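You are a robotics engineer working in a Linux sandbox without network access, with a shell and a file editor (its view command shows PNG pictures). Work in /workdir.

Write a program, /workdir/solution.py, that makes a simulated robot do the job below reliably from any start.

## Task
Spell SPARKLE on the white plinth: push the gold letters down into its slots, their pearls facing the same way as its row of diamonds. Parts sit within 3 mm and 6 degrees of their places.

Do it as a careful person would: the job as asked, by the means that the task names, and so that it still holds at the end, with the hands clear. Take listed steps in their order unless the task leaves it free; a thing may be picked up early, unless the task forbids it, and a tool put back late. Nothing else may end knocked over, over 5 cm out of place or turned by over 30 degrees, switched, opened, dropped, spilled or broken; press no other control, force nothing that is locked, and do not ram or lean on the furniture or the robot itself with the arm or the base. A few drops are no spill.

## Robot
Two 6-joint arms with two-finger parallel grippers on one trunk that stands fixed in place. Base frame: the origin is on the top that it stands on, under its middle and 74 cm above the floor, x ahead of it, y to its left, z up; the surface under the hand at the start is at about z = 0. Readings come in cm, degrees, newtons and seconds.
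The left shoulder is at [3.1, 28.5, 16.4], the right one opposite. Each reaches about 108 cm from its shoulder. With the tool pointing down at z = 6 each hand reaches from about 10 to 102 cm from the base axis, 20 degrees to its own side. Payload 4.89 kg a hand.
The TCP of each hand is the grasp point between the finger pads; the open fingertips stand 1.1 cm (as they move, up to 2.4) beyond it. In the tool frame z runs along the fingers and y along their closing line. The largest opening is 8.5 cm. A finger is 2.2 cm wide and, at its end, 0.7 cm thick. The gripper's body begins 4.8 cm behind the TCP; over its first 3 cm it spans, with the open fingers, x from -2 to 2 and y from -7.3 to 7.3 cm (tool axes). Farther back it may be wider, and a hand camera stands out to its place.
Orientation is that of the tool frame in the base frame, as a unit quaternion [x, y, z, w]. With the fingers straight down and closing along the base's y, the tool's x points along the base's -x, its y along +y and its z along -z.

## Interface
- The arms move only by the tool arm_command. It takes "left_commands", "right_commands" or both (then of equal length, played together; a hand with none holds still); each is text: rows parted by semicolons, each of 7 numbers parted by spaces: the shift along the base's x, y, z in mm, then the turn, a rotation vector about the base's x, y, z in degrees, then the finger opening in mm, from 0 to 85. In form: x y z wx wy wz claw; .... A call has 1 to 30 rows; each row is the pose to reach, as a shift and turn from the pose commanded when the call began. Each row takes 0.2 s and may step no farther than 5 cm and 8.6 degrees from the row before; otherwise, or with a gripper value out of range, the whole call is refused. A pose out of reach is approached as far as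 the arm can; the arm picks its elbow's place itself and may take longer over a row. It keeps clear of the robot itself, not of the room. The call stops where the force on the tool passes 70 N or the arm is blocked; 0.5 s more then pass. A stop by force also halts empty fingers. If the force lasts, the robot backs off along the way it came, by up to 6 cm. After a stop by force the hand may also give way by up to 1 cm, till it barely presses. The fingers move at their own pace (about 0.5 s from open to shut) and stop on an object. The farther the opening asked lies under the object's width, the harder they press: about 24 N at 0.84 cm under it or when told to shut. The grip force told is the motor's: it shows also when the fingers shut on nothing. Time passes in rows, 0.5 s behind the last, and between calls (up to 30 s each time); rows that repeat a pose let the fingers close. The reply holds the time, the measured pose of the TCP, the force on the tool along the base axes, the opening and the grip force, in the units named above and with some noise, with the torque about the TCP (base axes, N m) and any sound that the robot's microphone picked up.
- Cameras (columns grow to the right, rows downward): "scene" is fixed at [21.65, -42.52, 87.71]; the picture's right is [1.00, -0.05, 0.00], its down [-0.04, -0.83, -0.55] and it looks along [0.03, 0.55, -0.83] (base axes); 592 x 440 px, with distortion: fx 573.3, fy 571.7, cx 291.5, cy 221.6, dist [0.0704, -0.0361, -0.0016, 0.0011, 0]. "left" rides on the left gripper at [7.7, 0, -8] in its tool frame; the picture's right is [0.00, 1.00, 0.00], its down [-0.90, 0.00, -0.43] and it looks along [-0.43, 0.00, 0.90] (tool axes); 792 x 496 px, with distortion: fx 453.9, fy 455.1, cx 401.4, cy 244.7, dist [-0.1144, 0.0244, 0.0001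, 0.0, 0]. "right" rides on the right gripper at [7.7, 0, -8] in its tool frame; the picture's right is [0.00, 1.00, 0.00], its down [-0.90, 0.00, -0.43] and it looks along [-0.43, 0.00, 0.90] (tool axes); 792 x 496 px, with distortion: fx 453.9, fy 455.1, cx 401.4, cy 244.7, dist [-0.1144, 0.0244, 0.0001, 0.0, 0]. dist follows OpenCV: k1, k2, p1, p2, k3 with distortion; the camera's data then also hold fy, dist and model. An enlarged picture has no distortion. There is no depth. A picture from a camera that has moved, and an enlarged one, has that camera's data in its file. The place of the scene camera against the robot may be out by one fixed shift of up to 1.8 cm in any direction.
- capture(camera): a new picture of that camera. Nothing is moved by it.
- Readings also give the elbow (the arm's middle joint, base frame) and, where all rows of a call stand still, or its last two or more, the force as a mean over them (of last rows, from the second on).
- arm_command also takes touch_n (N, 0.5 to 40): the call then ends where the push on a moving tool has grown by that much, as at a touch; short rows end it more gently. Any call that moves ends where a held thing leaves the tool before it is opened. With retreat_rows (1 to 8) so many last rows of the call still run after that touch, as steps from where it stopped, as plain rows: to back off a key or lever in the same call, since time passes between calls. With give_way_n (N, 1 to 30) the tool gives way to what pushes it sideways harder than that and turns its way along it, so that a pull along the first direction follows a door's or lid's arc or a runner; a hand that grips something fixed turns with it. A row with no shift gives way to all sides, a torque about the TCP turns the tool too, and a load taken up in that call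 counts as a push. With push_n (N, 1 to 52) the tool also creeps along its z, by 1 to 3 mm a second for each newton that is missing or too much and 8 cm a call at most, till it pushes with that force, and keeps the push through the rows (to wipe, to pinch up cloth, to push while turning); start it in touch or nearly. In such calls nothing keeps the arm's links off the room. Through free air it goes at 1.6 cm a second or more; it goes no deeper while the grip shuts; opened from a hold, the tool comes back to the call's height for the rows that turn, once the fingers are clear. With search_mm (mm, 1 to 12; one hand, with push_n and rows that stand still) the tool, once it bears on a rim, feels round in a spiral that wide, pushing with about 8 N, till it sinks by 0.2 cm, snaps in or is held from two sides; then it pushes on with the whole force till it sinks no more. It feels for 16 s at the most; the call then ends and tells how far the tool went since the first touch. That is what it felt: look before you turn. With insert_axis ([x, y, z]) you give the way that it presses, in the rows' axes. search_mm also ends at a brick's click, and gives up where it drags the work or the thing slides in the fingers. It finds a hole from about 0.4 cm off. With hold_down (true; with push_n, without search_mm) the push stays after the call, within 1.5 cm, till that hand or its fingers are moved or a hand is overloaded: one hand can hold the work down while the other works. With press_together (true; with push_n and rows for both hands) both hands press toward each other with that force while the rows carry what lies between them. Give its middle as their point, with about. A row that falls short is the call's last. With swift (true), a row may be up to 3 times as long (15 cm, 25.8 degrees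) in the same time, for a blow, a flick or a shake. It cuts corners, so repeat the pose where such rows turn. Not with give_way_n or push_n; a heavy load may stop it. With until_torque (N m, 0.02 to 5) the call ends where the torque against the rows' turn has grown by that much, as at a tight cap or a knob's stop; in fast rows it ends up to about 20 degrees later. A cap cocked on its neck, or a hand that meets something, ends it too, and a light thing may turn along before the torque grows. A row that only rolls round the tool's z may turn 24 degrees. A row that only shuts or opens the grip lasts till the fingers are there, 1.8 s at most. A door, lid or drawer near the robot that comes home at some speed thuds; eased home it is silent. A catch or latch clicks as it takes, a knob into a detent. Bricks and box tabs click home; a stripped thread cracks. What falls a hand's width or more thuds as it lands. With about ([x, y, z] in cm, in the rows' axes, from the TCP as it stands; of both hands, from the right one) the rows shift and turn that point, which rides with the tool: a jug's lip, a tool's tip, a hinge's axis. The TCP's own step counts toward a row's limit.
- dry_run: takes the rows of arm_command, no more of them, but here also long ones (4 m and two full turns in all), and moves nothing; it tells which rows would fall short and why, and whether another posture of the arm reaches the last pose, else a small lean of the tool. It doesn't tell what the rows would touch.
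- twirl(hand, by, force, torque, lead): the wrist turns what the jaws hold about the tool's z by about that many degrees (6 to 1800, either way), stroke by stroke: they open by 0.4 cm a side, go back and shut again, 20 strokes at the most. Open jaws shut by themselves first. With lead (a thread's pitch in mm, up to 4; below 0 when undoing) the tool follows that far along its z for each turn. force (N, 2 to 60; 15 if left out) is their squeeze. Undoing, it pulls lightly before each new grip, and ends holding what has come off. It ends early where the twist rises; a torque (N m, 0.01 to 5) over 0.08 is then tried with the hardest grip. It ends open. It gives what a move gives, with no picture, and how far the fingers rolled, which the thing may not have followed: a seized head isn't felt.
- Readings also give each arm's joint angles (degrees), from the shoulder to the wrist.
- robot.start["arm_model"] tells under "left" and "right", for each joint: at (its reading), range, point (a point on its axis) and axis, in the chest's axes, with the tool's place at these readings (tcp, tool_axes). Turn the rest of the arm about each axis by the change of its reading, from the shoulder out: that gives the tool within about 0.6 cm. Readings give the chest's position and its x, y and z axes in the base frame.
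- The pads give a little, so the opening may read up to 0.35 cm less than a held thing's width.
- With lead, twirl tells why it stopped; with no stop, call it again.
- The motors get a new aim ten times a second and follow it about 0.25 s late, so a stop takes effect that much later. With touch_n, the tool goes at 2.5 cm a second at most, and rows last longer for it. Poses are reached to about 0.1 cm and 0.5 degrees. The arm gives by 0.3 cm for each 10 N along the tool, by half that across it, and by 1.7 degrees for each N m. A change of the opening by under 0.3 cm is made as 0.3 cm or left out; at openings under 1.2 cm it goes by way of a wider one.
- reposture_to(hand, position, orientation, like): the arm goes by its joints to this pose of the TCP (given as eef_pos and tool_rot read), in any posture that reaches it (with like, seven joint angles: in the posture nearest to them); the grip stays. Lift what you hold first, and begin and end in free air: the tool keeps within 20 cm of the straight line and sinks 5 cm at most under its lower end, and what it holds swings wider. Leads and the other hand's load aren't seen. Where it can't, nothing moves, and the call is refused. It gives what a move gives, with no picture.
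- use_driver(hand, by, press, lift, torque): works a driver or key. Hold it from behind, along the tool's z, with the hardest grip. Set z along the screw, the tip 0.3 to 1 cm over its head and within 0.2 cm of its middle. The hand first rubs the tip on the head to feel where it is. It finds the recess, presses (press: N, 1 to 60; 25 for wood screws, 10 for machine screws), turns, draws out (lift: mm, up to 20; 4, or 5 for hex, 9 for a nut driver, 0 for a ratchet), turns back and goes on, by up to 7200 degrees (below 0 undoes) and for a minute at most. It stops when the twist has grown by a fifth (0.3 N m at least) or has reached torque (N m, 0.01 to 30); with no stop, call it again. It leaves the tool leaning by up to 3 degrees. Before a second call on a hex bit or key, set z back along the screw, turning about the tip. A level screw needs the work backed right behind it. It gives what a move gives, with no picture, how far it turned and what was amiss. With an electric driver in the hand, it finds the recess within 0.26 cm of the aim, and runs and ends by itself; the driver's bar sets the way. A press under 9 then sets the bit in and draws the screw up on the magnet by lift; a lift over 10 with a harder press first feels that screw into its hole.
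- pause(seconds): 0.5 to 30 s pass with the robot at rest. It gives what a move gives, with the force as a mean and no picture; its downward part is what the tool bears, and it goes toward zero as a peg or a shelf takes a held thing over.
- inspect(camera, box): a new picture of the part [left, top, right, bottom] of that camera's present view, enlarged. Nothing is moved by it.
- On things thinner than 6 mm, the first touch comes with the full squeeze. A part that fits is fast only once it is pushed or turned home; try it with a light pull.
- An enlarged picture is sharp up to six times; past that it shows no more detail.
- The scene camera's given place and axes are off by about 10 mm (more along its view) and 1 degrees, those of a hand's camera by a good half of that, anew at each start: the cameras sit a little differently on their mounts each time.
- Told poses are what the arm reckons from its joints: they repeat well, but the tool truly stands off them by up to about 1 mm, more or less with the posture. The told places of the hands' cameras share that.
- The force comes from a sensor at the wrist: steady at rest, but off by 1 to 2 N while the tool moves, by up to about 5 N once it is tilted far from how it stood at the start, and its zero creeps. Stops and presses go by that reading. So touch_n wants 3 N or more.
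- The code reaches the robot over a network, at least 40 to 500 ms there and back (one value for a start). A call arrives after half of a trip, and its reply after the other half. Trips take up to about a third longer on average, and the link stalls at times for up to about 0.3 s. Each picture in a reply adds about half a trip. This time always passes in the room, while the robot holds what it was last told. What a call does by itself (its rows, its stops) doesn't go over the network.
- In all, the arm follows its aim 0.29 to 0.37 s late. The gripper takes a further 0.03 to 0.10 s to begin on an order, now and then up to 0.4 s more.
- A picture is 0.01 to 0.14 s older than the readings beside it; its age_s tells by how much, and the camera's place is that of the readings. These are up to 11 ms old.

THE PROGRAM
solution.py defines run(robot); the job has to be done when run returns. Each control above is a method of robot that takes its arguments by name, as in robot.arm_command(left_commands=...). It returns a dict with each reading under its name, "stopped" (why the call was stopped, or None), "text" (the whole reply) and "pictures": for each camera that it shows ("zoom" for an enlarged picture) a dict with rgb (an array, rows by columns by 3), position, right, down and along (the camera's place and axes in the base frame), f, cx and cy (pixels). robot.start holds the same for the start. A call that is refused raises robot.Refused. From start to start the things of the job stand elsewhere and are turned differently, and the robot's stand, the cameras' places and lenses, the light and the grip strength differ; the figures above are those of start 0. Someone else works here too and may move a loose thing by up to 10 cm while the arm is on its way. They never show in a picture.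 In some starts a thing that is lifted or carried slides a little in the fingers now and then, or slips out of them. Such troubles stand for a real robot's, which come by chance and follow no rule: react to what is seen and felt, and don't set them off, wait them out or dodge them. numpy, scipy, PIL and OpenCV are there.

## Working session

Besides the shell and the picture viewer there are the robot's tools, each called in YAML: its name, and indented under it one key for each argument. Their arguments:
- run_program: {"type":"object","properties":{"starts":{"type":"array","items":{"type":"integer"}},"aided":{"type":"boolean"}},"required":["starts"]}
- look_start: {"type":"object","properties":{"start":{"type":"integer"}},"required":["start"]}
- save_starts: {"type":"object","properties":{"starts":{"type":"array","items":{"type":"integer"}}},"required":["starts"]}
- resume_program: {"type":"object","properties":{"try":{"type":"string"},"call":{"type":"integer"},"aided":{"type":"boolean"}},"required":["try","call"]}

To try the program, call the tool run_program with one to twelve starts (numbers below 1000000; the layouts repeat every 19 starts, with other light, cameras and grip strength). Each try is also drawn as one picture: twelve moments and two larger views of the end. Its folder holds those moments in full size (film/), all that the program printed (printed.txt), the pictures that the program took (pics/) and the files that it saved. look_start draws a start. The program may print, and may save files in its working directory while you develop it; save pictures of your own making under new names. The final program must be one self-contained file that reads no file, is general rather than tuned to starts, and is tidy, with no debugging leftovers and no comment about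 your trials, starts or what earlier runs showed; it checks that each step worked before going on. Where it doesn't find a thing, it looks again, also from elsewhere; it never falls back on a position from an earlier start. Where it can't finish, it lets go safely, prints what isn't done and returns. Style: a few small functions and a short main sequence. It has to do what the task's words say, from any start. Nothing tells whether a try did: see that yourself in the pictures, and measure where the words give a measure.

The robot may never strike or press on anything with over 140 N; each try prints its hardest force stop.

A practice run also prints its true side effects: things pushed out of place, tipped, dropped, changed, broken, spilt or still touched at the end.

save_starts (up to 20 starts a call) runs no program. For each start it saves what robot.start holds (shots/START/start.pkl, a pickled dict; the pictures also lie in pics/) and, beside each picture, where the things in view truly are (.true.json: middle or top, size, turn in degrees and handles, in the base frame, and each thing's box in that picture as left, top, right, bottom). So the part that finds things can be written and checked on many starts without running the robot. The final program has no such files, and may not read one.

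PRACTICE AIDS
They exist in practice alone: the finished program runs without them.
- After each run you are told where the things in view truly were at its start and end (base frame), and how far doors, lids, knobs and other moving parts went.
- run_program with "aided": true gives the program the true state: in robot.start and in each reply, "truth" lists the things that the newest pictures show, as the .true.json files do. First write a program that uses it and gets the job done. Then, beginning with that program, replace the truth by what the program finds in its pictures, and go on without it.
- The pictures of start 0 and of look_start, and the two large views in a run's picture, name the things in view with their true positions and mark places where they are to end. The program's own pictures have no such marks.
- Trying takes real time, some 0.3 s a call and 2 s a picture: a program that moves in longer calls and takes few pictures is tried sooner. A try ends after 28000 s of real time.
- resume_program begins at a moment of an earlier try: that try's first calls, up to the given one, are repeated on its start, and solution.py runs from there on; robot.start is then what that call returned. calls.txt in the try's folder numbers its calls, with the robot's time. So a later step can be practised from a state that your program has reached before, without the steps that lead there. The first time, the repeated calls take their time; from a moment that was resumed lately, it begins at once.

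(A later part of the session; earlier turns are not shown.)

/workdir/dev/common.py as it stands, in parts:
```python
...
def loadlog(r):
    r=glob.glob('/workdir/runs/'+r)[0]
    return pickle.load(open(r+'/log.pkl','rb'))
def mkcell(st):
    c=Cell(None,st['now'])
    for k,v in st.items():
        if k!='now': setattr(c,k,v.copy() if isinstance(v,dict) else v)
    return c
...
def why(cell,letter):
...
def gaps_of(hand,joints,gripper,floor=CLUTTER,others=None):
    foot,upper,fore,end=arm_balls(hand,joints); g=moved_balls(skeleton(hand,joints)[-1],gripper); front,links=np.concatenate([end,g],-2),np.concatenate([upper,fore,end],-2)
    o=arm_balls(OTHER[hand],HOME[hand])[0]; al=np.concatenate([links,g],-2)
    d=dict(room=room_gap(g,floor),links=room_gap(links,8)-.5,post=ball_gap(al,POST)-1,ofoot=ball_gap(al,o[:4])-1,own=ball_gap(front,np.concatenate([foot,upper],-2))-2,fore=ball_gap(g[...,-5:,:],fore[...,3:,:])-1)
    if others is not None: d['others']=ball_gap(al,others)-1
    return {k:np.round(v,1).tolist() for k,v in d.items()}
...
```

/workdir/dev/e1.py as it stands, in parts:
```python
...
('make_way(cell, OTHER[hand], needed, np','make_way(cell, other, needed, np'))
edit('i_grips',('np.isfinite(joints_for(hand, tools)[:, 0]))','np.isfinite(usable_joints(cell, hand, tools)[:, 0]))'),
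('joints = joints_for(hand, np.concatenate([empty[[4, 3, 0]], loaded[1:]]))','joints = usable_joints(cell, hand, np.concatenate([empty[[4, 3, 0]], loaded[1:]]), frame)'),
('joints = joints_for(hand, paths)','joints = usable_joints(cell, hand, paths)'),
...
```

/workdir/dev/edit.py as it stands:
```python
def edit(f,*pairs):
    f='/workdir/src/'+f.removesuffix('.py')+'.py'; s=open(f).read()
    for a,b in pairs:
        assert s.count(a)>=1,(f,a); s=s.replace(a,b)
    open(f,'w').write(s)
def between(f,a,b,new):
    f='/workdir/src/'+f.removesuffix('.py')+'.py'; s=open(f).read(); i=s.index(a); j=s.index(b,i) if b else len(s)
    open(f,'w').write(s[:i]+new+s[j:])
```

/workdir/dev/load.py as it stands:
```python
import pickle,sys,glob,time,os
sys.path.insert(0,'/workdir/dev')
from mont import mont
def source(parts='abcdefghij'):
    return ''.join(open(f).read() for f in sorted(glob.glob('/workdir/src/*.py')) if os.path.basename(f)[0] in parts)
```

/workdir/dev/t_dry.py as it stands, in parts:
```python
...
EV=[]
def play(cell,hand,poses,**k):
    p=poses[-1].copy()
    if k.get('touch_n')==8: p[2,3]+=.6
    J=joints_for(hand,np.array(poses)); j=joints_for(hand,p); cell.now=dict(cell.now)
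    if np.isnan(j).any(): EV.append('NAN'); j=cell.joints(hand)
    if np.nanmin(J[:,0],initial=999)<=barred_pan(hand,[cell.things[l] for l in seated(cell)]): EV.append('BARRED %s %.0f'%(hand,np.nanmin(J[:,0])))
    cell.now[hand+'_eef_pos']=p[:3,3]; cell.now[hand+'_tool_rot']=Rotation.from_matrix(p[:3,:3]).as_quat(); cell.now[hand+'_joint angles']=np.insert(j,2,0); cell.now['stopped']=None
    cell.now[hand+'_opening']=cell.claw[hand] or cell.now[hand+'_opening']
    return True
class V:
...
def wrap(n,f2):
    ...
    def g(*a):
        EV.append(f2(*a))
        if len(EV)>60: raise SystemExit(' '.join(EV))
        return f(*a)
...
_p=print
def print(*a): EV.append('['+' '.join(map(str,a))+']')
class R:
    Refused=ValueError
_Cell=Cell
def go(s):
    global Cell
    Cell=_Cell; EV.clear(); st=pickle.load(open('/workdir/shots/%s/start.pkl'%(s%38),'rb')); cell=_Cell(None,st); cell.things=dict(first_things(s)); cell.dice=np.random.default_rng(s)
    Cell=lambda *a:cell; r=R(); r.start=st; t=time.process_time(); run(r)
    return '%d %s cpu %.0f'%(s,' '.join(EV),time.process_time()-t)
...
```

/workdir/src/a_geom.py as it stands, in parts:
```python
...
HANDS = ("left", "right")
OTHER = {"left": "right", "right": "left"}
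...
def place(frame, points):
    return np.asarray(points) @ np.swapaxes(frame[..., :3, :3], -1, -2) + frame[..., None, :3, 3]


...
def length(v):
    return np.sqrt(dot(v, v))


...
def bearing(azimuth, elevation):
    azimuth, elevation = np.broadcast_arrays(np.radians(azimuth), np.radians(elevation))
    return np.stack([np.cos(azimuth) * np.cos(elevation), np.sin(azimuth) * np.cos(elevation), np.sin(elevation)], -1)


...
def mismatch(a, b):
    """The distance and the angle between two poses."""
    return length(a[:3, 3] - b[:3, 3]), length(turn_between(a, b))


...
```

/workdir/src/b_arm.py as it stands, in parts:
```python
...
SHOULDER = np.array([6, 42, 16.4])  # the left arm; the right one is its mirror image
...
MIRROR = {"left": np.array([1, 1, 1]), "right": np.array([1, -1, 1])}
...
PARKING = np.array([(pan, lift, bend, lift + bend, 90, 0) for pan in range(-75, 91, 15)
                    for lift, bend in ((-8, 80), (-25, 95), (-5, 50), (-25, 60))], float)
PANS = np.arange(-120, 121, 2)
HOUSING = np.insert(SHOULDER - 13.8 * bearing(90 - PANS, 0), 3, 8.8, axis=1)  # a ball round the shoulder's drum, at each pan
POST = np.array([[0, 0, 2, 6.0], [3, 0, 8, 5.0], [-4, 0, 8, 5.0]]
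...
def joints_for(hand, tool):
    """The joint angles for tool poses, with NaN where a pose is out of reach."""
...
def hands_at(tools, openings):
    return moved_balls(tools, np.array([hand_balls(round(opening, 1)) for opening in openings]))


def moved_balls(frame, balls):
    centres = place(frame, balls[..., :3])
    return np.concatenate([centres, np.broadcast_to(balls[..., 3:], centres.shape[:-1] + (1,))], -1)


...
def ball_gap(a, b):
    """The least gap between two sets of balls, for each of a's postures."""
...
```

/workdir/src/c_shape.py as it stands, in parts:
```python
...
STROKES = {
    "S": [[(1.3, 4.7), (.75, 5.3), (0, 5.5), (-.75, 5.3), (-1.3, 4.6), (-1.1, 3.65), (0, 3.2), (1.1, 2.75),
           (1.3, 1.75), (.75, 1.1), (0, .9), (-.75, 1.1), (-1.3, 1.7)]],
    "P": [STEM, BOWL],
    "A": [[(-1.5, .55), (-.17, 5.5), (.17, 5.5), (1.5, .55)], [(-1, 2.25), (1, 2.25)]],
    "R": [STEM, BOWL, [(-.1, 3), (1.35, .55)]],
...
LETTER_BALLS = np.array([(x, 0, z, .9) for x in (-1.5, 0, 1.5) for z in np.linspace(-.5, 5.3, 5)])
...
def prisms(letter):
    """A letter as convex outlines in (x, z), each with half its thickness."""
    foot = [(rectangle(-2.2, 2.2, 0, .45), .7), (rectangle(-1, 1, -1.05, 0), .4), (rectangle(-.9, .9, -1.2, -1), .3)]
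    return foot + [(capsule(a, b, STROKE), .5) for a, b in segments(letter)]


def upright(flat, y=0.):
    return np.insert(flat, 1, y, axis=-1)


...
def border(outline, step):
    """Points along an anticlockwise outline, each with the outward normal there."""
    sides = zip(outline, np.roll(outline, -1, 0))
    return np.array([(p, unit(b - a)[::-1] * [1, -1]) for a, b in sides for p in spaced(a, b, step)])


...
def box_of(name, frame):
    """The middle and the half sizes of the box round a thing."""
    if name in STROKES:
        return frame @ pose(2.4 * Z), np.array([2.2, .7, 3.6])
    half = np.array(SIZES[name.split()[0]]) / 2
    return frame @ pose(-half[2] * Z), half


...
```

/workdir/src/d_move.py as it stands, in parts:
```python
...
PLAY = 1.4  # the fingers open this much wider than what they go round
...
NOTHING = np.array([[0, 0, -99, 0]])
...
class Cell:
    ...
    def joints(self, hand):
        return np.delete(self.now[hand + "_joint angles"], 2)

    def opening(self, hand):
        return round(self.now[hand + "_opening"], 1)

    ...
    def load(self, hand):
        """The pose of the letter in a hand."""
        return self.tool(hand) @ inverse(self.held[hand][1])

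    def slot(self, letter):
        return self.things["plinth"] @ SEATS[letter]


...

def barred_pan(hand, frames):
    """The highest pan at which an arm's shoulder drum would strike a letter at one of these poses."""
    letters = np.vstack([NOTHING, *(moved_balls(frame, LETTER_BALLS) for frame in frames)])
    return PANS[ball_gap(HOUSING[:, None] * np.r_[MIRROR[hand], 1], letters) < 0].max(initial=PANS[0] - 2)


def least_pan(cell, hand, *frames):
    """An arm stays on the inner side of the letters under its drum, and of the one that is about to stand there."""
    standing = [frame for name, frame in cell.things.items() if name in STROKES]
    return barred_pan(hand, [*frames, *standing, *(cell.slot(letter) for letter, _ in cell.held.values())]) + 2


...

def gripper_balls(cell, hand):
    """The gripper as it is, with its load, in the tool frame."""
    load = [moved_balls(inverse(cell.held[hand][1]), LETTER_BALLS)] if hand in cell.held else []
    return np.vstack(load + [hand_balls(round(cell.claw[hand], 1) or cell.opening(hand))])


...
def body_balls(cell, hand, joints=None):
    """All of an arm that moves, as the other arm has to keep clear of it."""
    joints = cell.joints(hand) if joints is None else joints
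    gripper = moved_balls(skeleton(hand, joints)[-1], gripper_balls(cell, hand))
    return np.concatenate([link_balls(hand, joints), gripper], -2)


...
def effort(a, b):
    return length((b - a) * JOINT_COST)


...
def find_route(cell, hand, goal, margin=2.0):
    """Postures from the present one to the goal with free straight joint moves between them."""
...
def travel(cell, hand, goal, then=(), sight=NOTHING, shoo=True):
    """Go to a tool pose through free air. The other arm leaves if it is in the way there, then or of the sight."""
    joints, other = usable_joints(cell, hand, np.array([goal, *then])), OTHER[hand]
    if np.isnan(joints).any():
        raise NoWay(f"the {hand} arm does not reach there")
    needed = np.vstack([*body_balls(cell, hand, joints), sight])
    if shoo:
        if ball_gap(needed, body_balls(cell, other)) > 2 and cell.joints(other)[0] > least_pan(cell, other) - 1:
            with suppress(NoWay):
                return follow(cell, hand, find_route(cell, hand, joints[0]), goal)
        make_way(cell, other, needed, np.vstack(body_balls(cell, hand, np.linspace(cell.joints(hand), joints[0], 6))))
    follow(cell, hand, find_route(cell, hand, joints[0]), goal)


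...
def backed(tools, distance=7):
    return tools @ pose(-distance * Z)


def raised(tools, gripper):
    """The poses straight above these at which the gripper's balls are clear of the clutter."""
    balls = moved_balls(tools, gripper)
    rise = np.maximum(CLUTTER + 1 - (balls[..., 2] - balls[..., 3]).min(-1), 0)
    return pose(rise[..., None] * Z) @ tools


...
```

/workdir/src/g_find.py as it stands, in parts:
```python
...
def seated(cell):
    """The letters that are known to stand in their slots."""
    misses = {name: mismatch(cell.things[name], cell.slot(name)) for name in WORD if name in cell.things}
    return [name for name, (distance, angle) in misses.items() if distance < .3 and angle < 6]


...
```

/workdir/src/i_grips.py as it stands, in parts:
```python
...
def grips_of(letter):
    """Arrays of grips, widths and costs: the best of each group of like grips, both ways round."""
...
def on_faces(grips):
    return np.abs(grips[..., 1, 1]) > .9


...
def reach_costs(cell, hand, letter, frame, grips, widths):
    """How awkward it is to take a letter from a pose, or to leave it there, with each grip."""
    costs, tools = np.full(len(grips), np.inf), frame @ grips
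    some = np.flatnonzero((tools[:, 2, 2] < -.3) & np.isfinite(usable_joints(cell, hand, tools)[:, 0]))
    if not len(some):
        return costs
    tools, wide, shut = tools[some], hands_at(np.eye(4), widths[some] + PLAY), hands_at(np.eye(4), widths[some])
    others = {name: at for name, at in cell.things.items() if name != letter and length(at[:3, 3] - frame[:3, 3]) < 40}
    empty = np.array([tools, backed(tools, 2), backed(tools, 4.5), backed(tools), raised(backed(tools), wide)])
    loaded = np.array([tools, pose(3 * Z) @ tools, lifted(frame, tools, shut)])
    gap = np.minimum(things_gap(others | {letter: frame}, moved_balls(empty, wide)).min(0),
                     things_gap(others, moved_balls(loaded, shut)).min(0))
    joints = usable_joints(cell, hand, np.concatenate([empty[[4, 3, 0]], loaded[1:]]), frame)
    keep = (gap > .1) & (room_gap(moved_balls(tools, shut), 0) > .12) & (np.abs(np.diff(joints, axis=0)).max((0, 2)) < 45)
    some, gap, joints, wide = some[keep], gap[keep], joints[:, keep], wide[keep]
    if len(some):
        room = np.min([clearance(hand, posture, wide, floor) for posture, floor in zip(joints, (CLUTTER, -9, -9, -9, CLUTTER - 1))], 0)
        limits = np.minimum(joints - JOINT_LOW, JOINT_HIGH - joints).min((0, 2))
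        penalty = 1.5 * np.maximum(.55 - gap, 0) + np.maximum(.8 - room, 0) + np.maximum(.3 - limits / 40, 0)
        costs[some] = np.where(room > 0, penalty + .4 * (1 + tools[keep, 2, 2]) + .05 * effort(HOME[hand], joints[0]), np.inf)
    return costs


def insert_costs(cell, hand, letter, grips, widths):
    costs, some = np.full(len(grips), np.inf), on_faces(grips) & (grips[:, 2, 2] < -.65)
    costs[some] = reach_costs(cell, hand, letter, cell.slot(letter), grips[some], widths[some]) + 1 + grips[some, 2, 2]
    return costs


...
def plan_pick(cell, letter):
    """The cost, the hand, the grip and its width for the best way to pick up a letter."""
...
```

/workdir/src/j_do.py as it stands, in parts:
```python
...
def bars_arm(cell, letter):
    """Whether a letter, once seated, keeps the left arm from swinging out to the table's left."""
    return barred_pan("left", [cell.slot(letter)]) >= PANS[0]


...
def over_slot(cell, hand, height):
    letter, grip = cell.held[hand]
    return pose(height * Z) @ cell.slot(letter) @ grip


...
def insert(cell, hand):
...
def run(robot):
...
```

```bash
cd /workdir/dev; python3 - <<'EOF'
s=open('t_dry.py').read()
s=s.replace("def print(*a): EV.append('['+' '.join(map(str,a))+']')","""def print(*a):
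    EV.append('['+' '.join(map(str,a[1:] or a)).replace('the ','')[:40]+']'); c=CUR[0]
    if 'Setback' in a[0]:
        os.makedirs('/tmp/dry',exist_ok=True)
        pickle.dump(dict(now={k:v for k,v in c.now.items() if k!='pictures'},claw=dict(c.claw),things=dict(c.things),held=dict(c.held),setbacks=c.setbacks),open('/tmp/dry/%d_%d.pkl'%(CUR[1],c.setbacks),'wb'))
import os
CUR=[None,0]""")
s=s.replace("Cell=lambda *a:cell; r=R(); r.start=st; t=time.process_time(); run(r)","""Cell=lambda *a:cell; r=R(); r.start=st; t=time.process_time(); CUR[:]=cell,s
    try: run(r)
    except KeyboardInterrupt: pass""").replace("raise SystemExit(' '.join(EV))","raise KeyboardInterrupt").replace("len(EV)>60","len(EV)>50")
open('t_dry.py','w').write(s)
EOF
export OMP_NUM_THREADS=1 OPENBLAS_NUM_THREADS=1; (timeout 550 python3 t_dry.py 17 0 > /tmp/a.txt 2>&1 &  timeout 550 python3 t_dry.py 34 8 >/tmp/b.txt 2>&1; wait); cat /tmp/a.txt /tmp/b.txt; ls /tmp/dry
cat > t_k.py <<'EOF'
exec(open('/workdir/dev/common.py').read())
def ld(n): return mkcell(pickle.load(open('/tmp/dry/%s.pkl'%n,'rb')))
def dump(c):
    for n,f in c.things.items(): print(n,box_of(n,f)[0][:3,3].round(1),f[:3,1].round(2),f[:3,2].round(2))
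    print(least_pan(c,'left'),least_pan(c,'right'),[c.joints(h).round() for h in HANDS],{h:(l,g[:3,3].round(1),g[:3,2].round(2),g[:3,1].round(2)) for h,(l,g) in c.held.items()})
if __name__=='__main__':
    c=ld('0_1'); dump(c); why(c,'A')
    c=ld('17_0'); dump(c)
EOF
python3 t_k.py
```

```text
17 survey | R:r ins-r | K:l ins-l | L:l pass ins-r | E:l ins-l | A:l pass [hands cannot pass A] pass [hands cannot pass A] pass [hands cannot pass A] pass [hands cannot pass A] pass [hands cannot pass A] pass [hands cannot pass A] pass [hands cannot pass A] DOWN survey respawn A | A:l pass ins-r | S:r ins-r | P:r ins-r check2 [SPARKLE stands complete.] cpu 29
0 survey | S:r ins-r | P:l ins-l | K:l ins-l | L:r ins-r | R:l [left arm has no free way] | R:l pass ins-r | E:l pass ins-r nowatch SHOVE [no letter lay within fingers' reach] survey SHOVE [no letter lay within fingers' reach] survey SHOVE [no letter lay within fingers' reach] survey SHOVE [no letter lay within fingers' reach] survey SHOVE [no letter lay within fingers' reach] survey SHOVE [no letter lay within fingers' reach] survey SHOVE [no letter lay within fingers' reach] survey SHOVE [no letter lay within fingers' reach] survey SHOVE [no letter lay within fingers' reach] survey SHOVE [no letter lay within fingers' reach] survey SHOVE [no letter lay within fingers' reach] survey SHOVE cpu 199
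34 survey respawn E | R:r NAN ins-r | K:l pass ins-r nowatch | L:r ins-r | E:r pass ins-l | A:l pass pass ins-l | S:r ins-r | P:l pass ins-r [right arm has no free way] ins-r [right arm has no free way] ins-r [right arm has no free way] ins-r [right arm has no free way] ins-r [right arm has no free way] ins-r [right arm has no free way] DOWN survey respawn P | P:l pass ins-r check2 [SPARKLE stands complete.] cpu 41
8 survey | S:r pass ins-l | P:r pass ins-l | A:l ins-l | R:r pass ins-l | K:l pass ins-r | L:r ins-r | E:l ins-l [left arm has no free way] ins-l [left arm has no free way] ins-l [left arm has no free way] ins-l [left arm has no free way] ins-l check2 [SPARKLE stands complete.] cpu 14
0_0.pkl
0_1.pkl
0_10.pkl
0_11.pkl
0_2.pkl
0_3.pkl
0_4.pkl
0_5.pkl
0_6.pkl
0_7.pkl
0_8.pkl
0_9.pkl
17_0.pkl
17_1.pkl
17_2.pkl
17_3.pkl
17_4.pkl
17_5.pkl
17_6.pkl
34_0.pkl
34_1.pkl
34_2.pkl
34_3.pkl
34_4.pkl
34_5.pkl
8_0.pkl
8_1.pkl
8_2.pkl
8_3.pkl
plinth [23.1 14.7  1.4] [ 0.2  -0.98  0.  ] [0. 0. 1.]
stand 1 [ 26.9 -12.6   1. ] [0. 1. 0.] [ 0. -0.  1.]
stand 2 [26.4 48.   1. ] [-1.  0.  0.] [0. 0. 1.]
T [21.9 43.6  4.5] [-1. -0. -0.] [-0.  0.  1.]
A [21.9 53.1  4.5] [ 1.   -0.01 -0.01] [0.01 0.   1.  ]
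S [37.8 17.8  5.2] [ 0.2  -0.98  0.  ] [0. 0. 1.]
P [32.9 16.8  5.2] [ 0.2  -0.98  0.  ] [0. 0. 1.]
K [18.2 13.7  5.2] [ 0.2  -0.98  0.  ] [0. 0. 1.]
L [13.4 12.7  5.2] [ 0.2  -0.98  0.  ] [0. 0. 1.]
R [23.1 14.7  5.2] [ 0.2  -0.98  0.  ] [0. 0. 1.]
E [ 8.5 11.7  5.2] [ 0.2  -0.98  0.  ] [0. 0. 1.]
-78 -120 [array([-43.,  16., 121.,  45.,  37., -16.]), array([  65.,   13.,  101.,  105.,   78., -128.])] {}
A left table 220 things 164 ik 63
    [ 5.9 30.7 70.8  5.3 14.6  6.5  9.1] [-85.  -2. 140.  93.  87.   4.] [-0.02 -0.71 -0.7 ] 1.2 0.62 [ True  True  True]
    [ 5.5 31.5 70.9  5.2 14.3  6.5  9.1] [-85.  -1. 140.  94.  87.   4.] [-0.02 -0.71 -0.7 ] 1.3 0.54 [ True  True  True]
    [ 7.3 26.9 70.   4.4 14.4  5.3  9.1] [-84.  -7. 140.  88.  87.   4.] [-0.02 -0.71 -0.7 ] 1.2 0.35 [ True  True  True]
    [ 7.3 27.7 70.2  4.2 14.   5.3  9.1] [-84.  -6. 140.  89.  87.   4.] [-0.02 -0.71 -0.7 ] 1.2 0.27 [ True  True  True]
    [ 6.2 29.2 70.5  3.9 13.4  5.3  9.1] [-84.  -4. 141.  93.  87.   4.] [-0.02 -0.71 -0.7 ] 1.2 0.15 [ True  True  True]
    [ 5.5 30.1 70.6  3.9 13.1  5.4  9.1] [-85.  -2. 142.  94.  87.   4.] [-0.02 -0.71 -0.7 ] 1.3 0.38 [ True  True  True]
A right table 220 things 164 ik 46
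    [ 2.1 -4.4  1.6 68.7 54.8 26.8 10.3] [ 68.  59.  65. 167.  75. -15.] [-0.    0.7  -0.71] 1.2 0.62 [ True  True  True]
    [ 4.2 -4.6  2.  70.2 56.2 26.7 10.3] [ 68.  59.  62. 163.  75. 165.] [-0.    0.7  -0.71] 1.2 0.35 [ True  True  True]
    [ 3.5 -4.7  2.  70.1 56.2 26.7 10.3] [ 68.  60.  62. 164.  75. 165.] [-0.    0.7  -0.71] 1.2 0.27 [ True  True  True]
    [ 4.2 -4.8  2.3 70.9 56.9 26.7 10.3] [ 69.  60.  60. 162.  75. 165.] [-0.    0.7  -0.71] 1.2 0.31 [ True  True  True]
    [ 3.5 -4.8  2.3 70.8 56.9 26.7 10.3] [ 69.  61.  60. 163.  75. 165.] [-0.    0.7  -0.71] 1.2 0.18 [ True  True  True]
    [ 4.5 -5.2  3.9 75.5 61.6 26.1  9.8] [ 70.  65.  44. 137.  80. 163.] [-0.01  0.5  -0.87] 1.2 0.22 [ True  True  True]
plinth [27.6 25.4  1.4] [0.29 0.96 0.  ] [0. 0. 1.]
stand 1 [27.  -7.5  1. ] [-1. -0.  0.] [ 0. -0.  1.]
stand 2 [26.8 51.4  1. ] [-0.99  0.12 -0.  ] [-0.  0.  1.]
S [ 36.2 -16.2   3.6] [ 0.93 -0.36  0.  ] [-0.    0.01  1.  ]
T [21.7 47.4  4.4] [ 0.99 -0.11 -0.01] [ 0.01 -0.01  1.  ]
P [ 22.4 -11.9   4.4] [ 1.   -0.05 -0.01] [ 0.   -0.01  1.  ]
R [27.6 25.4  5.2] [0.29 0.96 0.  ] [0. 0. 1.]
K [32.4 24.   5.2] [0.29 0.96 0.  ] [0. 0. 1.]
L [37.2 22.5  5.2] [0.29 0.96 0.  ] [0. 0. 1.]
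E [42.  21.1  5.2] [0.29 0.96 0.  ] [0. 0. 1.]
-94 -120 [array([-80., -24., 135.,  80.,  89.,   3.]), array([ 27.,  10., 115., 139.,  53., -25.])] {'left': ('A', array([-0.5, -0.1,  4. ]), array([ 0.5 ,  0.  , -0.87]), array([ 0., -1.,  0.]))}
```

```bash
cd /workdir/dev; cat > t_tight4.py <<'EOF'
from common import *
def pts(l,f): return place(f,np.vstack([upright(border(o,.1)[:,0],y*h) for o,h in prisms(l) for y in(-1,1)]))
for r in sorted(glob.glob('/workdir/runs/0*')):
    try: L=pickle.load(open(r+'/log.pkl','rb')); assert L[0][0] in('state','view')
    except: continue
    prev=None; best={}
    for e in L:
        try: c=mkcell(e[3] if e[0]=='state' else e[4])
        except: break
        pan=c.joints('left')[0]
        if prev is not None:
            pans=np.linspace(prev,pan,30); H=SHOULDER-13.8*bearing(90-pans,0)
            for l in c.things.keys()&STROKES.keys()&pl.keys():
                if mismatch(pl[l],c.things[l])[0]>.5: continue
                D=cdist(H,pts(l,c.things[l])); d=D.min(); k,m=np.unravel_index(D.argmin(),D.shape); q=pts(l,c.things[l])[m]-SHOULDER
                if d<9.3 and d<best.get(l,(99,))[0]: best[l]=tuple(float(round(x,2)) for x in (d,pans[k],length(q[:2]),q[2],e[1]))
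        prev=pan; pl=dict(c.things)
    if best: print(r[-12:],best)
EOF
python3 t_tight4.py; ls ../runs/010_start0; grep -i -A12 "true\|side" ../runs/010_start0/*.txt | grep -i "gold t" | head
```

```text
Still running in the background as job /tmp/bash_jobs.1000/36b6c138f124 (pid 525).
```

```bash
kill -- -$(cat /tmp/bash_jobs.1000/36b6c138f124/pid); sleep 1; cat /tmp/bash_jobs.1000/36b6c138f124/stdout; cd /workdir/dev; ls ../runs/010_start0; ps aux --sort=-%cpu | head -5 | cut -c1-150
```

```text
calls.txt
film
film.png
log.pkl
pics
printed.txt
solution.py
USER       PID %CPU %MEM    VSZ   RSS TTY      STAT START   TIME COMMAND
agent      528 99.8  0.0      0     0 ?        Z    16:00   9:45 [python3.13] <defunct>
root         1  0.8  0.3  66780 14048 ?        S<Ll 10:23   3:00 /process_api --firecracker-init --addr 0.0.0.0:2024 --max-ws-buffer-size 32768 --bloc
root        51  0.7  0.0      0     0 ?        S    10:23   2:38 [kswapd0]
```

```bash
cd /workdir/dev; python3 - <<'EOF'
s=open('t_tight4.py').read()
s=s.replace("def pts(l,f): return place(f,np.vstack([upright(border(o,.1)[:,0],y*h) for o,h in prisms(l) for y in(-1,1)]))","P={l:np.vstack([upright(border(o,.1)[:,0],y*h) for o,h in prisms(l) for y in(-1,1)]) for l in STROKES}\ndef pts(l,f): return place(f,P[l])")
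s=s.replace("[0]>.5: continue","[0]>.5 or length((c.things[l][:3,3]-SHOULDER)[:2])>23: continue").replace("runs/0*","runs/01*").replace("print(r[-12:],best)","print(r[-12:],best,flush=True)")
open('t_tight4.py','w').write(s)
EOF
timeout 200 python3 t_tight4.py
```

```text
s/010_start0 {'T': (8.46, -91.12, 15.36, -8.32, 69.0)}
s/010_start1 {'T': (8.99, -74.7, 16.22, -8.2, 143.0)}
s/011_start1 {'T': (8.59, -83.5, 16.12, -8.26, 261.0)}
/011_start12 {'S': (9.05, -27.87, 18.26, -7.87, 301.0)}
s/011_start2 {'S': (9.24, -45.41, 18.64, -7.87, 321.0)}
/015_start15 {'P': (8.51, 3.3, 13.36, -7.68, 263.0)}
/015_start17 {'T': (8.65, -101.0, 15.54, -8.43, 68.0), 'S': (8.24, -13.9, 14.0, -7.83, 179.0)}
s/015_start5 {'T': (8.64, -102.98, 16.32, -8.26, 91.0)}
s/015_start9 {'S': (7.72, -51.36, 14.84, -7.65, 165.0), 'P': (8.95, -52.06, 18.36, -7.7, 165.0)}
```

```bash
cd /workdir/dev; cat > t_tight5.py <<'EOF'
from common import *
for r,l in (('010_start0','T'),('011_start1','T'),('015_start17','T'),('015_start5','T'),('015_start9','S'),('015_start17','S'),('015_start15','P')):
    last=None; print(r,l)
    for e in loadlog(r):
        if e[0]=='view' and l in e[5]:
            t=e[5][l]; k=(t['centre'],t['yaw'],t['tilt'])
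            if k!=last: print('   ',e[1],k,mkcell(e[4]).joints('left')[:2].round(),e[5]['plinth']['centre'] if 'plinth' in e[5] else '')
            last=k
EOF
timeout 200 python3 t_tight5.py | cut -c1-120
```

```text
010_start0 T
    10 ([22.0, 43.6, 4.4], -90.0, 0) [ -1. -27.] [23.1, 14.7, 1.4]
    69 ([22.0, 46.0, 4.4], -90.0, 0) [-101.  -20.] [23.1, 14.7, 1.4]
011_start1 T
    10 ([22.5, 42.1, 4.4], -90.0, 0) [ -1. -27.] [27.7, 14.6, 1.4]
015_start17 T
    13 ([21.7, 47.6, 4.4], -97.0, 0) [-72.   3.] [27.6, 25.4, 1.4]
015_start5 T
    11 ([22.5, 47.1, 4.4], -90.0, 0) [-6. -1.] [23.1, 22.5, 1.4]
015_start9 S
    2 ([46.2, -8.6, 0.7], 83.0, 90) [-10.  -7.] [29.6, 24.0, 1.4]
    81 ([46.2, -8.7, 10.9], 83.0, 90) [41. 24.] [29.6, 24.0, 1.4]
    84 ([39.4, -10.2, 20.4], -43.0, 42) [26. 20.] [29.6, 24.0, 1.4]
    95 ([17.2, 32.1, 13.7], -33.0, 0) [98. -4.] [29.6, 24.0, 1.4]
    100 ([17.1, 32.2, 7.3], -33.0, 1) [98. -4.] [29.6, 24.0, 1.4]
    104 ([17.2, 32.2, 5.2], -33.0, 1) [98. -4.] [29.6, 24.0, 1.4]
    112 ([17.1, 32.2, 5.2], -33.0, 0) [58. 29.] [29.6, 24.0, 1.4]
    165 ([20.4, 36.5, 6.0], -34.0, 50) [-64. -40.] [31.1, 25.5, 3.3]
    173 ([17.7, 32.5, 5.2], -34.0, 0) [  6. -40.] [30.1, 24.1, 1.4]
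    266 ([17.8, 32.6, 5.2], -34.0, 2) [-34. -37.] [30.1, 24.1, 1.4]
    269 ([17.7, 32.4, 5.2], -34.0, 2) [-33. -36.] [30.2, 24.1, 1.4]
    275 ([17.8, 32.5, 5.2], -34.0, 0) [18. -3.] [30.2, 24.1, 1.4]
    286 ([17.9, 32.6, 5.2], -34.0, 2) [-34.   3.] [30.2, 24.1, 1.4]
    295 ([17.9, 32.7, 5.2], -34.0, 2) [-34.   3.] [30.2, 24.2, 1.4]
    298 ([17.9, 32.7, 5.2], -34.0, 1) [-34.   3.] [30.2, 24.2, 1.4]
    300 ([17.9, 32.6, 5.2], -34.0, 0) [-12. -49.] [30.2, 24.2, 1.4]
    306 ([17.9, 32.7, 5.2], -34.0, 1) [-35. -32.] [30.3, 24.2, 1.4]
    308 ([18.0, 32.7, 5.2], -34.0, 1) [-35. -32.] [30.3, 24.2, 1.4]
    310 ([18.0, 32.7, 5.2], -34.0, 0) [-35. -32.] [30.3, 24.2, 1.4]
    314 ([18.0, 32.8, 5.2], -34.0, 0) [-35. -32.] [30.3, 24.3, 1.4]
015_start17 S
    3 ([36.1, -16.3, 3.6], -113.0, 0) [-72.   3.] [27.6, 25.4, 1.4]
    95 ([13.4, 29.7, 13.6], -17.0, 0) [117. -10.] [27.6, 25.4, 1.4]
    100 ([13.0, 29.7, 7.4], -17.0, 1) [117. -10.] [27.6, 25.4, 1.4]
    104 ([13.1, 29.7, 5.2], -17.0, 1) [117. -10.] [27.6, 25.4, 1.4]
    110 ([13.2, 29.7, 5.2], -17.0, 0) [117. -10.] [27.6, 25.4, 1.4]
015_start15 P
    2 ([22.4, 4.0, 0.7], 165.0, 90) [-68. -11.] [20.4, 27.9, 1.4]
    160 ([20.6, 1.3, 2.2], 179.0, 115) [50. -2.] [20.4, 27.9, 1.4]
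    199 ([20.6, 1.3, 12.3], 179.0, 114) [ 46. -11.] [20.4, 27.9, 1.4]
    202 ([35.5, 0.7, 22.6], 52.0, 44) [40. -9.] [20.4, 27.9, 1.4]
    214 ([10.7, 29.5, 13.7], -9.0, 0) [117. -14.] [20.4, 27.9, 1.4]
    219 ([10.5, 29.4, 7.3], -9.0, 1) [117. -14.] [20.4, 27.9, 1.4]
    223 ([10.5, 29.4, 5.2], -9.0, 0) [117. -14.] [20.4, 27.9, 1.4]
    230 ([10.6, 29.4, 5.2], -9.0, 0) [117. -14.] [20.4, 27.9, 1.4]
```

```bash
cd /workdir; cat > dev/e3.py <<'EOF'
import sys; sys.path.insert(0,'/workdir/dev')
from edit import *
edit('b_arm',('HOUSING =','DRUM ='))
between('d_move','def barred_pan(','def gripper_balls','''def letter_poses(cell):
    return [frame for name, frame in cell.things.items() if name in STROKES]


def drum_gap(hand, pan, frames):
    """The least gap between an arm's shoulder drum, on its way out to a pan, and letters at these poses."""
    letters = np.vstack([NOTHING, *(moved_balls(frame, LETTER_BALLS) for frame in frames)])
    gaps = ball_gap(DRUM[:, None] * np.r_[MIRROR[hand], 1], letters)
    return np.interp(pan, PANS, np.minimum.accumulate(gaps[::-1])[::-1])


def least_pan(cell, hand):
    """An arm stays on the inner side of the letters that its drum would strike, and of the one about to stand there."""
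    frames = letter_poses(cell) + [cell.slot(letter) for letter, _ in cell.held.values()]
    return PANS[np.argmax(drum_gap(hand, PANS, frames) > 0)]


def usable_joints(cell, hand, tools):
    joints = joints_for(hand, tools)
    return np.where(joints[..., :1] >= least_pan(cell, hand), joints, np.nan)


''')
edit('d_move',('joints, other = usable_joints(cell, hand, np','joints, other = joints_for(hand, np'))
edit('i_grips',('np.isfinite(usable_joints(cell, hand, tools)[:, 0]))','np.isfinite(joints_for(hand, tools)[:, 0]))'),
('joints = usable_joints(cell, hand, np.concatenate([empty[[4, 3, 0]], loaded[1:]]), frame)','joints = joints_for(hand, np.concatenate([empty[[4, 3, 0]], loaded[1:]]))'),
('''    some, gap, joints, wide = some[keep]''','''    keep &= drum_gap(hand, joints[..., 0].min(0), [frame, *map(cell.slot, seated(cell))]) > 0
    some, gap, joints, wide = some[keep]'''),
('''        costs[some] = np.where(room > 0''','''        penalty += 3 * np.maximum(-drum_gap(hand, joints[..., 0].min(0), letter_poses(cell)), 0)
        costs[some] = np.where(room > 0'''))
edit('j_do',('return barred_pan("left", [cell.slot(letter)]) >= PANS[0]','return drum_gap("left", PANS[0], [cell.slot(letter)]) < 0'))
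EOF
python3 dev/e3.py; cd dev; sed -i "s/if np.nanmin(J\[:,0\],initial=999)<=barred_pan(hand,\[cell.things\[l\] for l in seated(cell)\]):/if drum_gap(hand,np.nanmin(J[:,0],initial=999),[cell.things[l] for l in seated(cell)])<-.05:/" t_dry.py
cat > t_k2.py <<'EOF'
exec(open('/workdir/dev/t_k.py').read().split("if __name__")[0])
c=ld('0_1'); print(plan_pick(c,'A')[:2])
c=ld('17_0'); giver='left'
(letter, hold), opening = c.held[giver], c.opening(giver)
grips, widths, costs = (part[on_faces(grips_of(letter)[0])] for part in grips_of(letter))
mine = np.vstack([*hands_at(hold, [opening]), *hands_at(np.array([backed(hold, back) for back in (0, 2, 4)]), [opening + PLAY] * 3)])
gap = np.min([ball_gap(hands_at(backed(grips, back), widths + play), mine) for back, play in ((0, 0), (0, PLAY), (2, PLAY), (4, PLAY))], 0)
print(np.sort(gap)[::-1][:10].round(2),opening)
print(np.sort(insert_costs(c,'left','A',grips,widths))[:5],np.sort(insert_costs(c,'right','A',grips,widths))[:5])
for n,h in (('34_0','right'),('8_0','left'),('0_0','left')):
    c=ld(n); dump(c)
    if not c.held: continue
    g=gripper_balls(c,h); goal=raised(over_slot(c,h,0),g); j=joints_for(h,goal); print('goal',j.round(),gaps_of(h,j,g,others=body_balls(c,OTHER[h])))
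    print('now',gaps_of(h,c.joints(h),g,others=body_balls(c,OTHER[h])))
    line=np.linspace(c.joints(h),j,8); print(gaps_of(h,line,g,others=body_balls(c,OTHER[h])))
EOF
python3 t_k2.py | grep -v "^[A-Z] \[\|^stand"
```

```text
(np.float64(1.8457333653310446), 'left')
[-0.16 -0.16 -0.27 -0.27 -0.37 -0.37 -0.42 -0.42 -0.42 -0.42] 1.2
[0.1950973  0.19539797 0.19557596 0.20022867 0.20129328] [0.16219975 0.16260512 0.16277702 0.16301254 0.16313978]
plinth [20.4 27.9  1.4] [0.16 0.99 0.  ] [0. 0. 1.]
30 -120 [array([ 37.,  -3., 129., 166.,  79., 139.]), array([ -1.,  -5., 125.,  98.,  44., -40.])] {'right': ('P', array([-0.1, -0.1,  4.9]), array([-0.26,  0.  , -0.97]), array([ 0.,  1., -0.]))}
goal [ 71.  32.  76. 105.  75.  79.] {'room': 1.0, 'links': 6.6, 'post': 5.0, 'ofoot': 2.2, 'own': 25.7, 'fore': 10.3, 'others': -8.2}
now {'room': 6.8, 'links': 5.8, 'post': 16.4, 'ofoot': 51.4, 'own': 18.8, 'fore': 12.7, 'others': 4.8}
{'room': [6.8, 6.5, 6.0, 5.0, 4.0, 3.0, 2.0, 1.0], 'links': [5.8, 7.4, 7.4, 7.3, 7.2, 7.0, 6.8, 6.6], 'post': [16.4, 16.8, 16.3, 15.0, 12.9, 10.2, 7.5, 5.0], 'ofoot': [51.4, 47.0, 41.8, 35.8, 28.8, 20.9, 12.0, 2.2], 'own': [18.8, 21.2, 23.2, 24.5, 25.3, 25.6, 25.7, 25.7], 'fore': [12.7, 12.4, 12.1, 11.8, 11.4, 11.1, 10.7, 10.3], 'others': [4.8, -0.5, -3.2, -5.9, -3.2, -9.4, -9.4, -8.2]}
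plinth [24.8 15.1  1.4] [ 0.68 -0.73  0.  ] [0. 0. 1.]
-120 -120 [array([-22., -27., 137., 111.,  90.,  75.]), array([ 62.,  10., 111., 121.,  90.,  19.])] {'left': ('E', array([-0.7, -0.1,  5. ]), array([ 0.,  0., -1.]), array([ 0., -1.,  0.]))}
goal [ 56. -14. 130. 116.  90.  99.] {'room': 1.0, 'links': 7.2, 'post': 1.3, 'ofoot': 32.8, 'own': 16.6, 'fore': 8.8, 'others': -9.4}
now {'room': 1.0, 'links': 6.9, 'post': 11.2, 'ofoot': 56.6, 'own': 13.2, 'fore': 8.8, 'others': 7.6}
{'room': [1.0, 1.1, 1.2, 1.2, 1.2, 1.2, 1.1, 1.0], 'links': [6.9, 6.9, 7.0, 7.1, 7.1, 7.2, 7.2, 7.2], 'post': [11.2, 14.8, 18.2, 18.8, 19.9, 15.2, 8.4, 1.3], 'ofoot': [56.6, 57.0, 57.3, 52.9, 46.6, 40.8, 36.0, 32.8], 'own': [13.2, 13.7, 14.2, 14.7, 15.2, 15.7, 16.1, 16.6], 'fore': [8.8, 8.8, 8.8, 8.8, 8.8, 8.8, 8.8, 8.8], 'others': [7.6, 8.4, 8.5, 3.7, -0.3, -4.6, -9.3, -9.4]}
plinth [23.1 14.7  1.4] [ 0.2  -0.98  0.  ] [0. 0. 1.]
-78 -120 [array([106., -38., 147., 113., 129.,  41.]), array([60., -5., 50., 45., 90., -0.])] {}
```

```bash
cd /workdir/dev; cat > t_k3.py <<'EOF'
exec(open('/workdir/dev/t_k.py').read().split("if __name__")[0])
for n,h in (('34_0','right'),('34_3','right'),('8_0','left'),('8_2','left')):
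    c=ld(n); o=OTHER[h]; print(n,[c.joints(x).round() for x in HANDS])
    g=gripper_balls(c,h); goal=raised(over_slot(c,h,0),g); joints=joints_for(h,np.array([goal,over_slot(c,h,0)]))
    needed=np.vstack(body_balls(c,h,joints)); wanted=np.vstack(body_balls(c,h,np.linspace(c.joints(h),joints[0],6)))
    postures = PARKING[PARKING[:, 0] >= least_pan(c, o)]; body = body_balls(c, o, postures)
    costs = np.maximum(6 - ball_gap(body, needed), 0) + .15 * np.clip(6 - ball_gap(body, wanted), 0, 12)+effort(c.joints(o),postures)
    for k in np.argsort(costs)[:7]:
        print('  ',postures[k],round(costs[k],1),round(ball_gap(body[k],needed),1),gaps_of(o,postures[k],gripper_balls(c,o),others=body_balls(c,h)),find_route(c,o,postures[k]) is not None)
    print('   now',gaps_of(o,c.joints(o),gripper_balls(c,o),others=body_balls(c,h)))
EOF
python3 t_k3.py
```

```text
34_0 [array([ 37.,  -3., 129., 166.,  79., 139.]), array([ -1.,  -5., 125.,  98.,  44., -40.])]
   [ 90. -25.  95.  70.  90.   0.] 4.4 2.7 {'room': 33.2, 'links': 6.9, 'post': 4.3, 'ofoot': 52.6, 'own': 24.6, 'fore': 8.8, 'others': 25.7} False
   [ 90. -25.  60.  35.  90.   0.] 4.7 2.7 {'room': 46.9, 'links': 6.9, 'post': 16.9, 'ofoot': 73.9, 'own': 20.0, 'fore': 8.6, 'others': 41.3} False
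   [90. -5. 50. 45. 90.  0.] 4.7 2.7 {'room': 51.4, 'links': 7.4, 'post': 0.9, 'ofoot': 57.9, 'own': 22.3, 'fore': 8.8, 'others': 23.2} False
   [90. -8. 80. 72. 90.  0.] 4.8 2.7 {'room': 35.5, 'links': 7.4, 'post': -3.9, 'ofoot': 42.8, 'own': 25.7, 'fore': 8.8, 'others': 13.7} False
   [ 75. -25.  95.  70.  90.   0.] 6.0 1.3 {'room': 33.2, 'links': 6.9, 'post': -0.4, 'ofoot': 49.4, 'own': 24.6, 'fore': 8.8, 'others': 22.0} False
   [ 75. -25.  60.  35.  90.   0.] 6.2 1.3 {'room': 50.2, 'links': 6.9, 'post': 13.0, 'ofoot': 70.7, 'own': 20.0, 'fore': 8.6, 'others': 37.8} True
   [75. -5. 50. 45. 90.  0.] 6.2 1.3 {'room': 51.4, 'links': 7.4, 'post': -4.0, 'ofoot': 55.2, 'own': 22.3, 'fore': 8.8, 'others': 19.8} False
   now {'room': 12.5, 'links': 7.4, 'post': 15.9, 'ofoot': 37.5, 'own': 17.2, 'fore': 9.9, 'others': 4.8}
34_3 [array([ 37.,  -3., 129., 166.,  79., 139.]), array([ -1.,  -5., 125.,  98.,  44., -40.])]
   [ 90. -25.  95.  70.  90.   0.] 4.4 2.7 {'room': 33.2, 'links': 6.9, 'post': 4.3, 'ofoot': 52.6, 'own': 24.6, 'fore': 8.8, 'others': 25.7} False
   [ 90. -25.  60.  35.  90.   0.] 4.7 2.7 {'room': 46.9, 'links': 6.9, 'post': 16.9, 'ofoot': 73.9, 'own': 20.0, 'fore': 8.6, 'others': 41.3} False
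   [90. -5. 50. 45. 90.  0.] 4.7 2.7 {'room': 51.4, 'links': 7.4, 'post': 0.9, 'ofoot': 57.9, 'own': 22.3, 'fore': 8.8, 'others': 23.2} False
   [90. -8. 80. 72. 90.  0.] 4.8 2.7 {'room': 35.5, 'links': 7.4, 'post': -3.9, 'ofoot': 42.8, 'own': 25.7, 'fore': 8.8, 'others': 13.7} False
   [ 75. -25.  95.  70.  90.   0.] 6.0 1.3 {'room': 33.2, 'links': 6.9, 'post': -0.4, 'ofoot': 49.4, 'own': 24.6, 'fore': 8.8, 'others': 22.0} False
   [ 75. -25.  60.  35.  90.   0.] 6.2 1.3 {'room': 50.2, 'links': 6.9, 'post': 13.0, 'ofoot': 70.7, 'own': 20.0, 'fore': 8.6, 'others': 37.8} True
   [75. -5. 50. 45. 90.  0.] 6.2 1.3 {'room': 51.4, 'links': 7.4, 'post': -4.0, 'ofoot': 55.2, 'own': 22.3, 'fore': 8.8, 'others': 19.8} False
   now {'room': 12.5, 'links': 7.4, 'post': 15.9, 'ofoot': 37.5, 'own': 17.2, 'fore': 9.9, 'others': 4.8}
8_0 [array([-22., -27., 137., 111.,  90.,  75.]), array([ 62.,  10., 111., 121.,  90.,  19.])]
   [ 60. -25.  95.  70.  90.   0.] 0.5 8.0 {'room': 32.7, 'links': -8.8, 'post': 2.3, 'ofoot': 48.3, 'own': 24.6, 'fore': 8.8, 'others': 19.8} False
   [ 75. -25.  95.  70.  90.   0.] 0.5 11.9 {'room': 32.7, 'links': -11.0, 'post': -0.4, 'ofoot': 49.3, 'own': 24.6, 'fore': 8.8, 'others': 16.8} False
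   [ 45. -25.  95.  70.  90.   0.] 0.6 8.1 {'room': 32.7, 'links': -5.5, 'post': 9.0, 'ofoot': 50.6, 'own': 24.6, 'fore': 8.8, 'others': 24.3} False
   [90. -8. 80. 72. 90.  0.] 0.6 12.6 {'room': 35.0, 'links': -0.1, 'post': -3.5, 'ofoot': 42.9, 'own': 25.7, 'fore': 8.8, 'others': 5.8} False
   [ 90. -25.  95.  70.  90.   0.] 0.6 18.6 {'room': 30.8, 'links': -12.2, 'post': 4.3, 'ofoot': 52.7, 'own': 24.6, 'fore': 8.8, 'others': 18.1} False
   [30. -8. 80. 72. 90.  0.] 0.7 15.9 {'room': 27.2, 'links': 4.6, 'post': 20.3, 'ofoot': 54.9, 'own': 25.7, 'fore': 8.8, 'others': 34.6} True
   [ 30. -25.  95.  70.  90.   0.] 0.7 12.7 {'room': 31.9, 'links': -1.4, 'post': 17.1, 'ofoot': 55.2, 'own': 24.6, 'fore': 8.8, 'others': 31.8} False
   now {'room': 2.7, 'links': 7.3, 'post': 4.1, 'ofoot': 20.9, 'own': 23.2, 'fore': 8.8, 'others': 5.5}
8_2 [array([-22., -27., 137., 111.,  90.,  75.]), array([ 62.,  10., 111., 121.,  90.,  19.])]
   [ 60. -25.  95.  70.  90.   0.] 0.5 8.0 {'room': 32.7, 'links': -8.8, 'post': 2.3, 'ofoot': 48.3, 'own': 24.6, 'fore': 8.8, 'others': 19.8} False
   [ 75. -25.  95.  70.  90.   0.] 0.5 11.9 {'room': 32.7, 'links': -11.0, 'post': -0.4, 'ofoot': 49.3, 'own': 24.6, 'fore': 8.8, 'others': 16.8} False
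   [ 45. -25.  95.  70.  90.   0.] 0.6 8.1 {'room': 32.7, 'links': -5.5, 'post': 9.0, 'ofoot': 50.6, 'own': 24.6, 'fore': 8.8, 'others': 24.3} False
   [90. -8. 80. 72. 90.  0.] 0.6 12.6 {'room': 35.0, 'links': -0.1, 'post': -3.5, 'ofoot': 42.9, 'own': 25.7, 'fore': 8.8, 'others': 5.8} False
   [ 90. -25.  95.  70.  90.   0.] 0.6 18.6 {'room': 30.8, 'links': -12.2, 'post': 4.3, 'ofoot': 52.7, 'own': 24.6, 'fore': 8.8, 'others': 18.1} False
   [30. -8. 80. 72. 90.  0.] 0.7 15.9 {'room': 27.2, 'links': 4.6, 'post': 20.3, 'ofoot': 54.9, 'own': 25.7, 'fore': 8.8, 'others': 34.6} True
   [ 30. -25.  95.  70.  90.   0.] 0.7 12.7 {'room': 31.9, 'links': -1.4, 'post': 17.1, 'ofoot': 55.2, 'own': 24.6, 'fore': 8.8, 'others': 31.8} False
   now {'room': 2.7, 'links': 7.3, 'post': 4.1, 'ofoot': 20.9, 'own': 23.2, 'fore': 8.8, 'others': 5.5}
```

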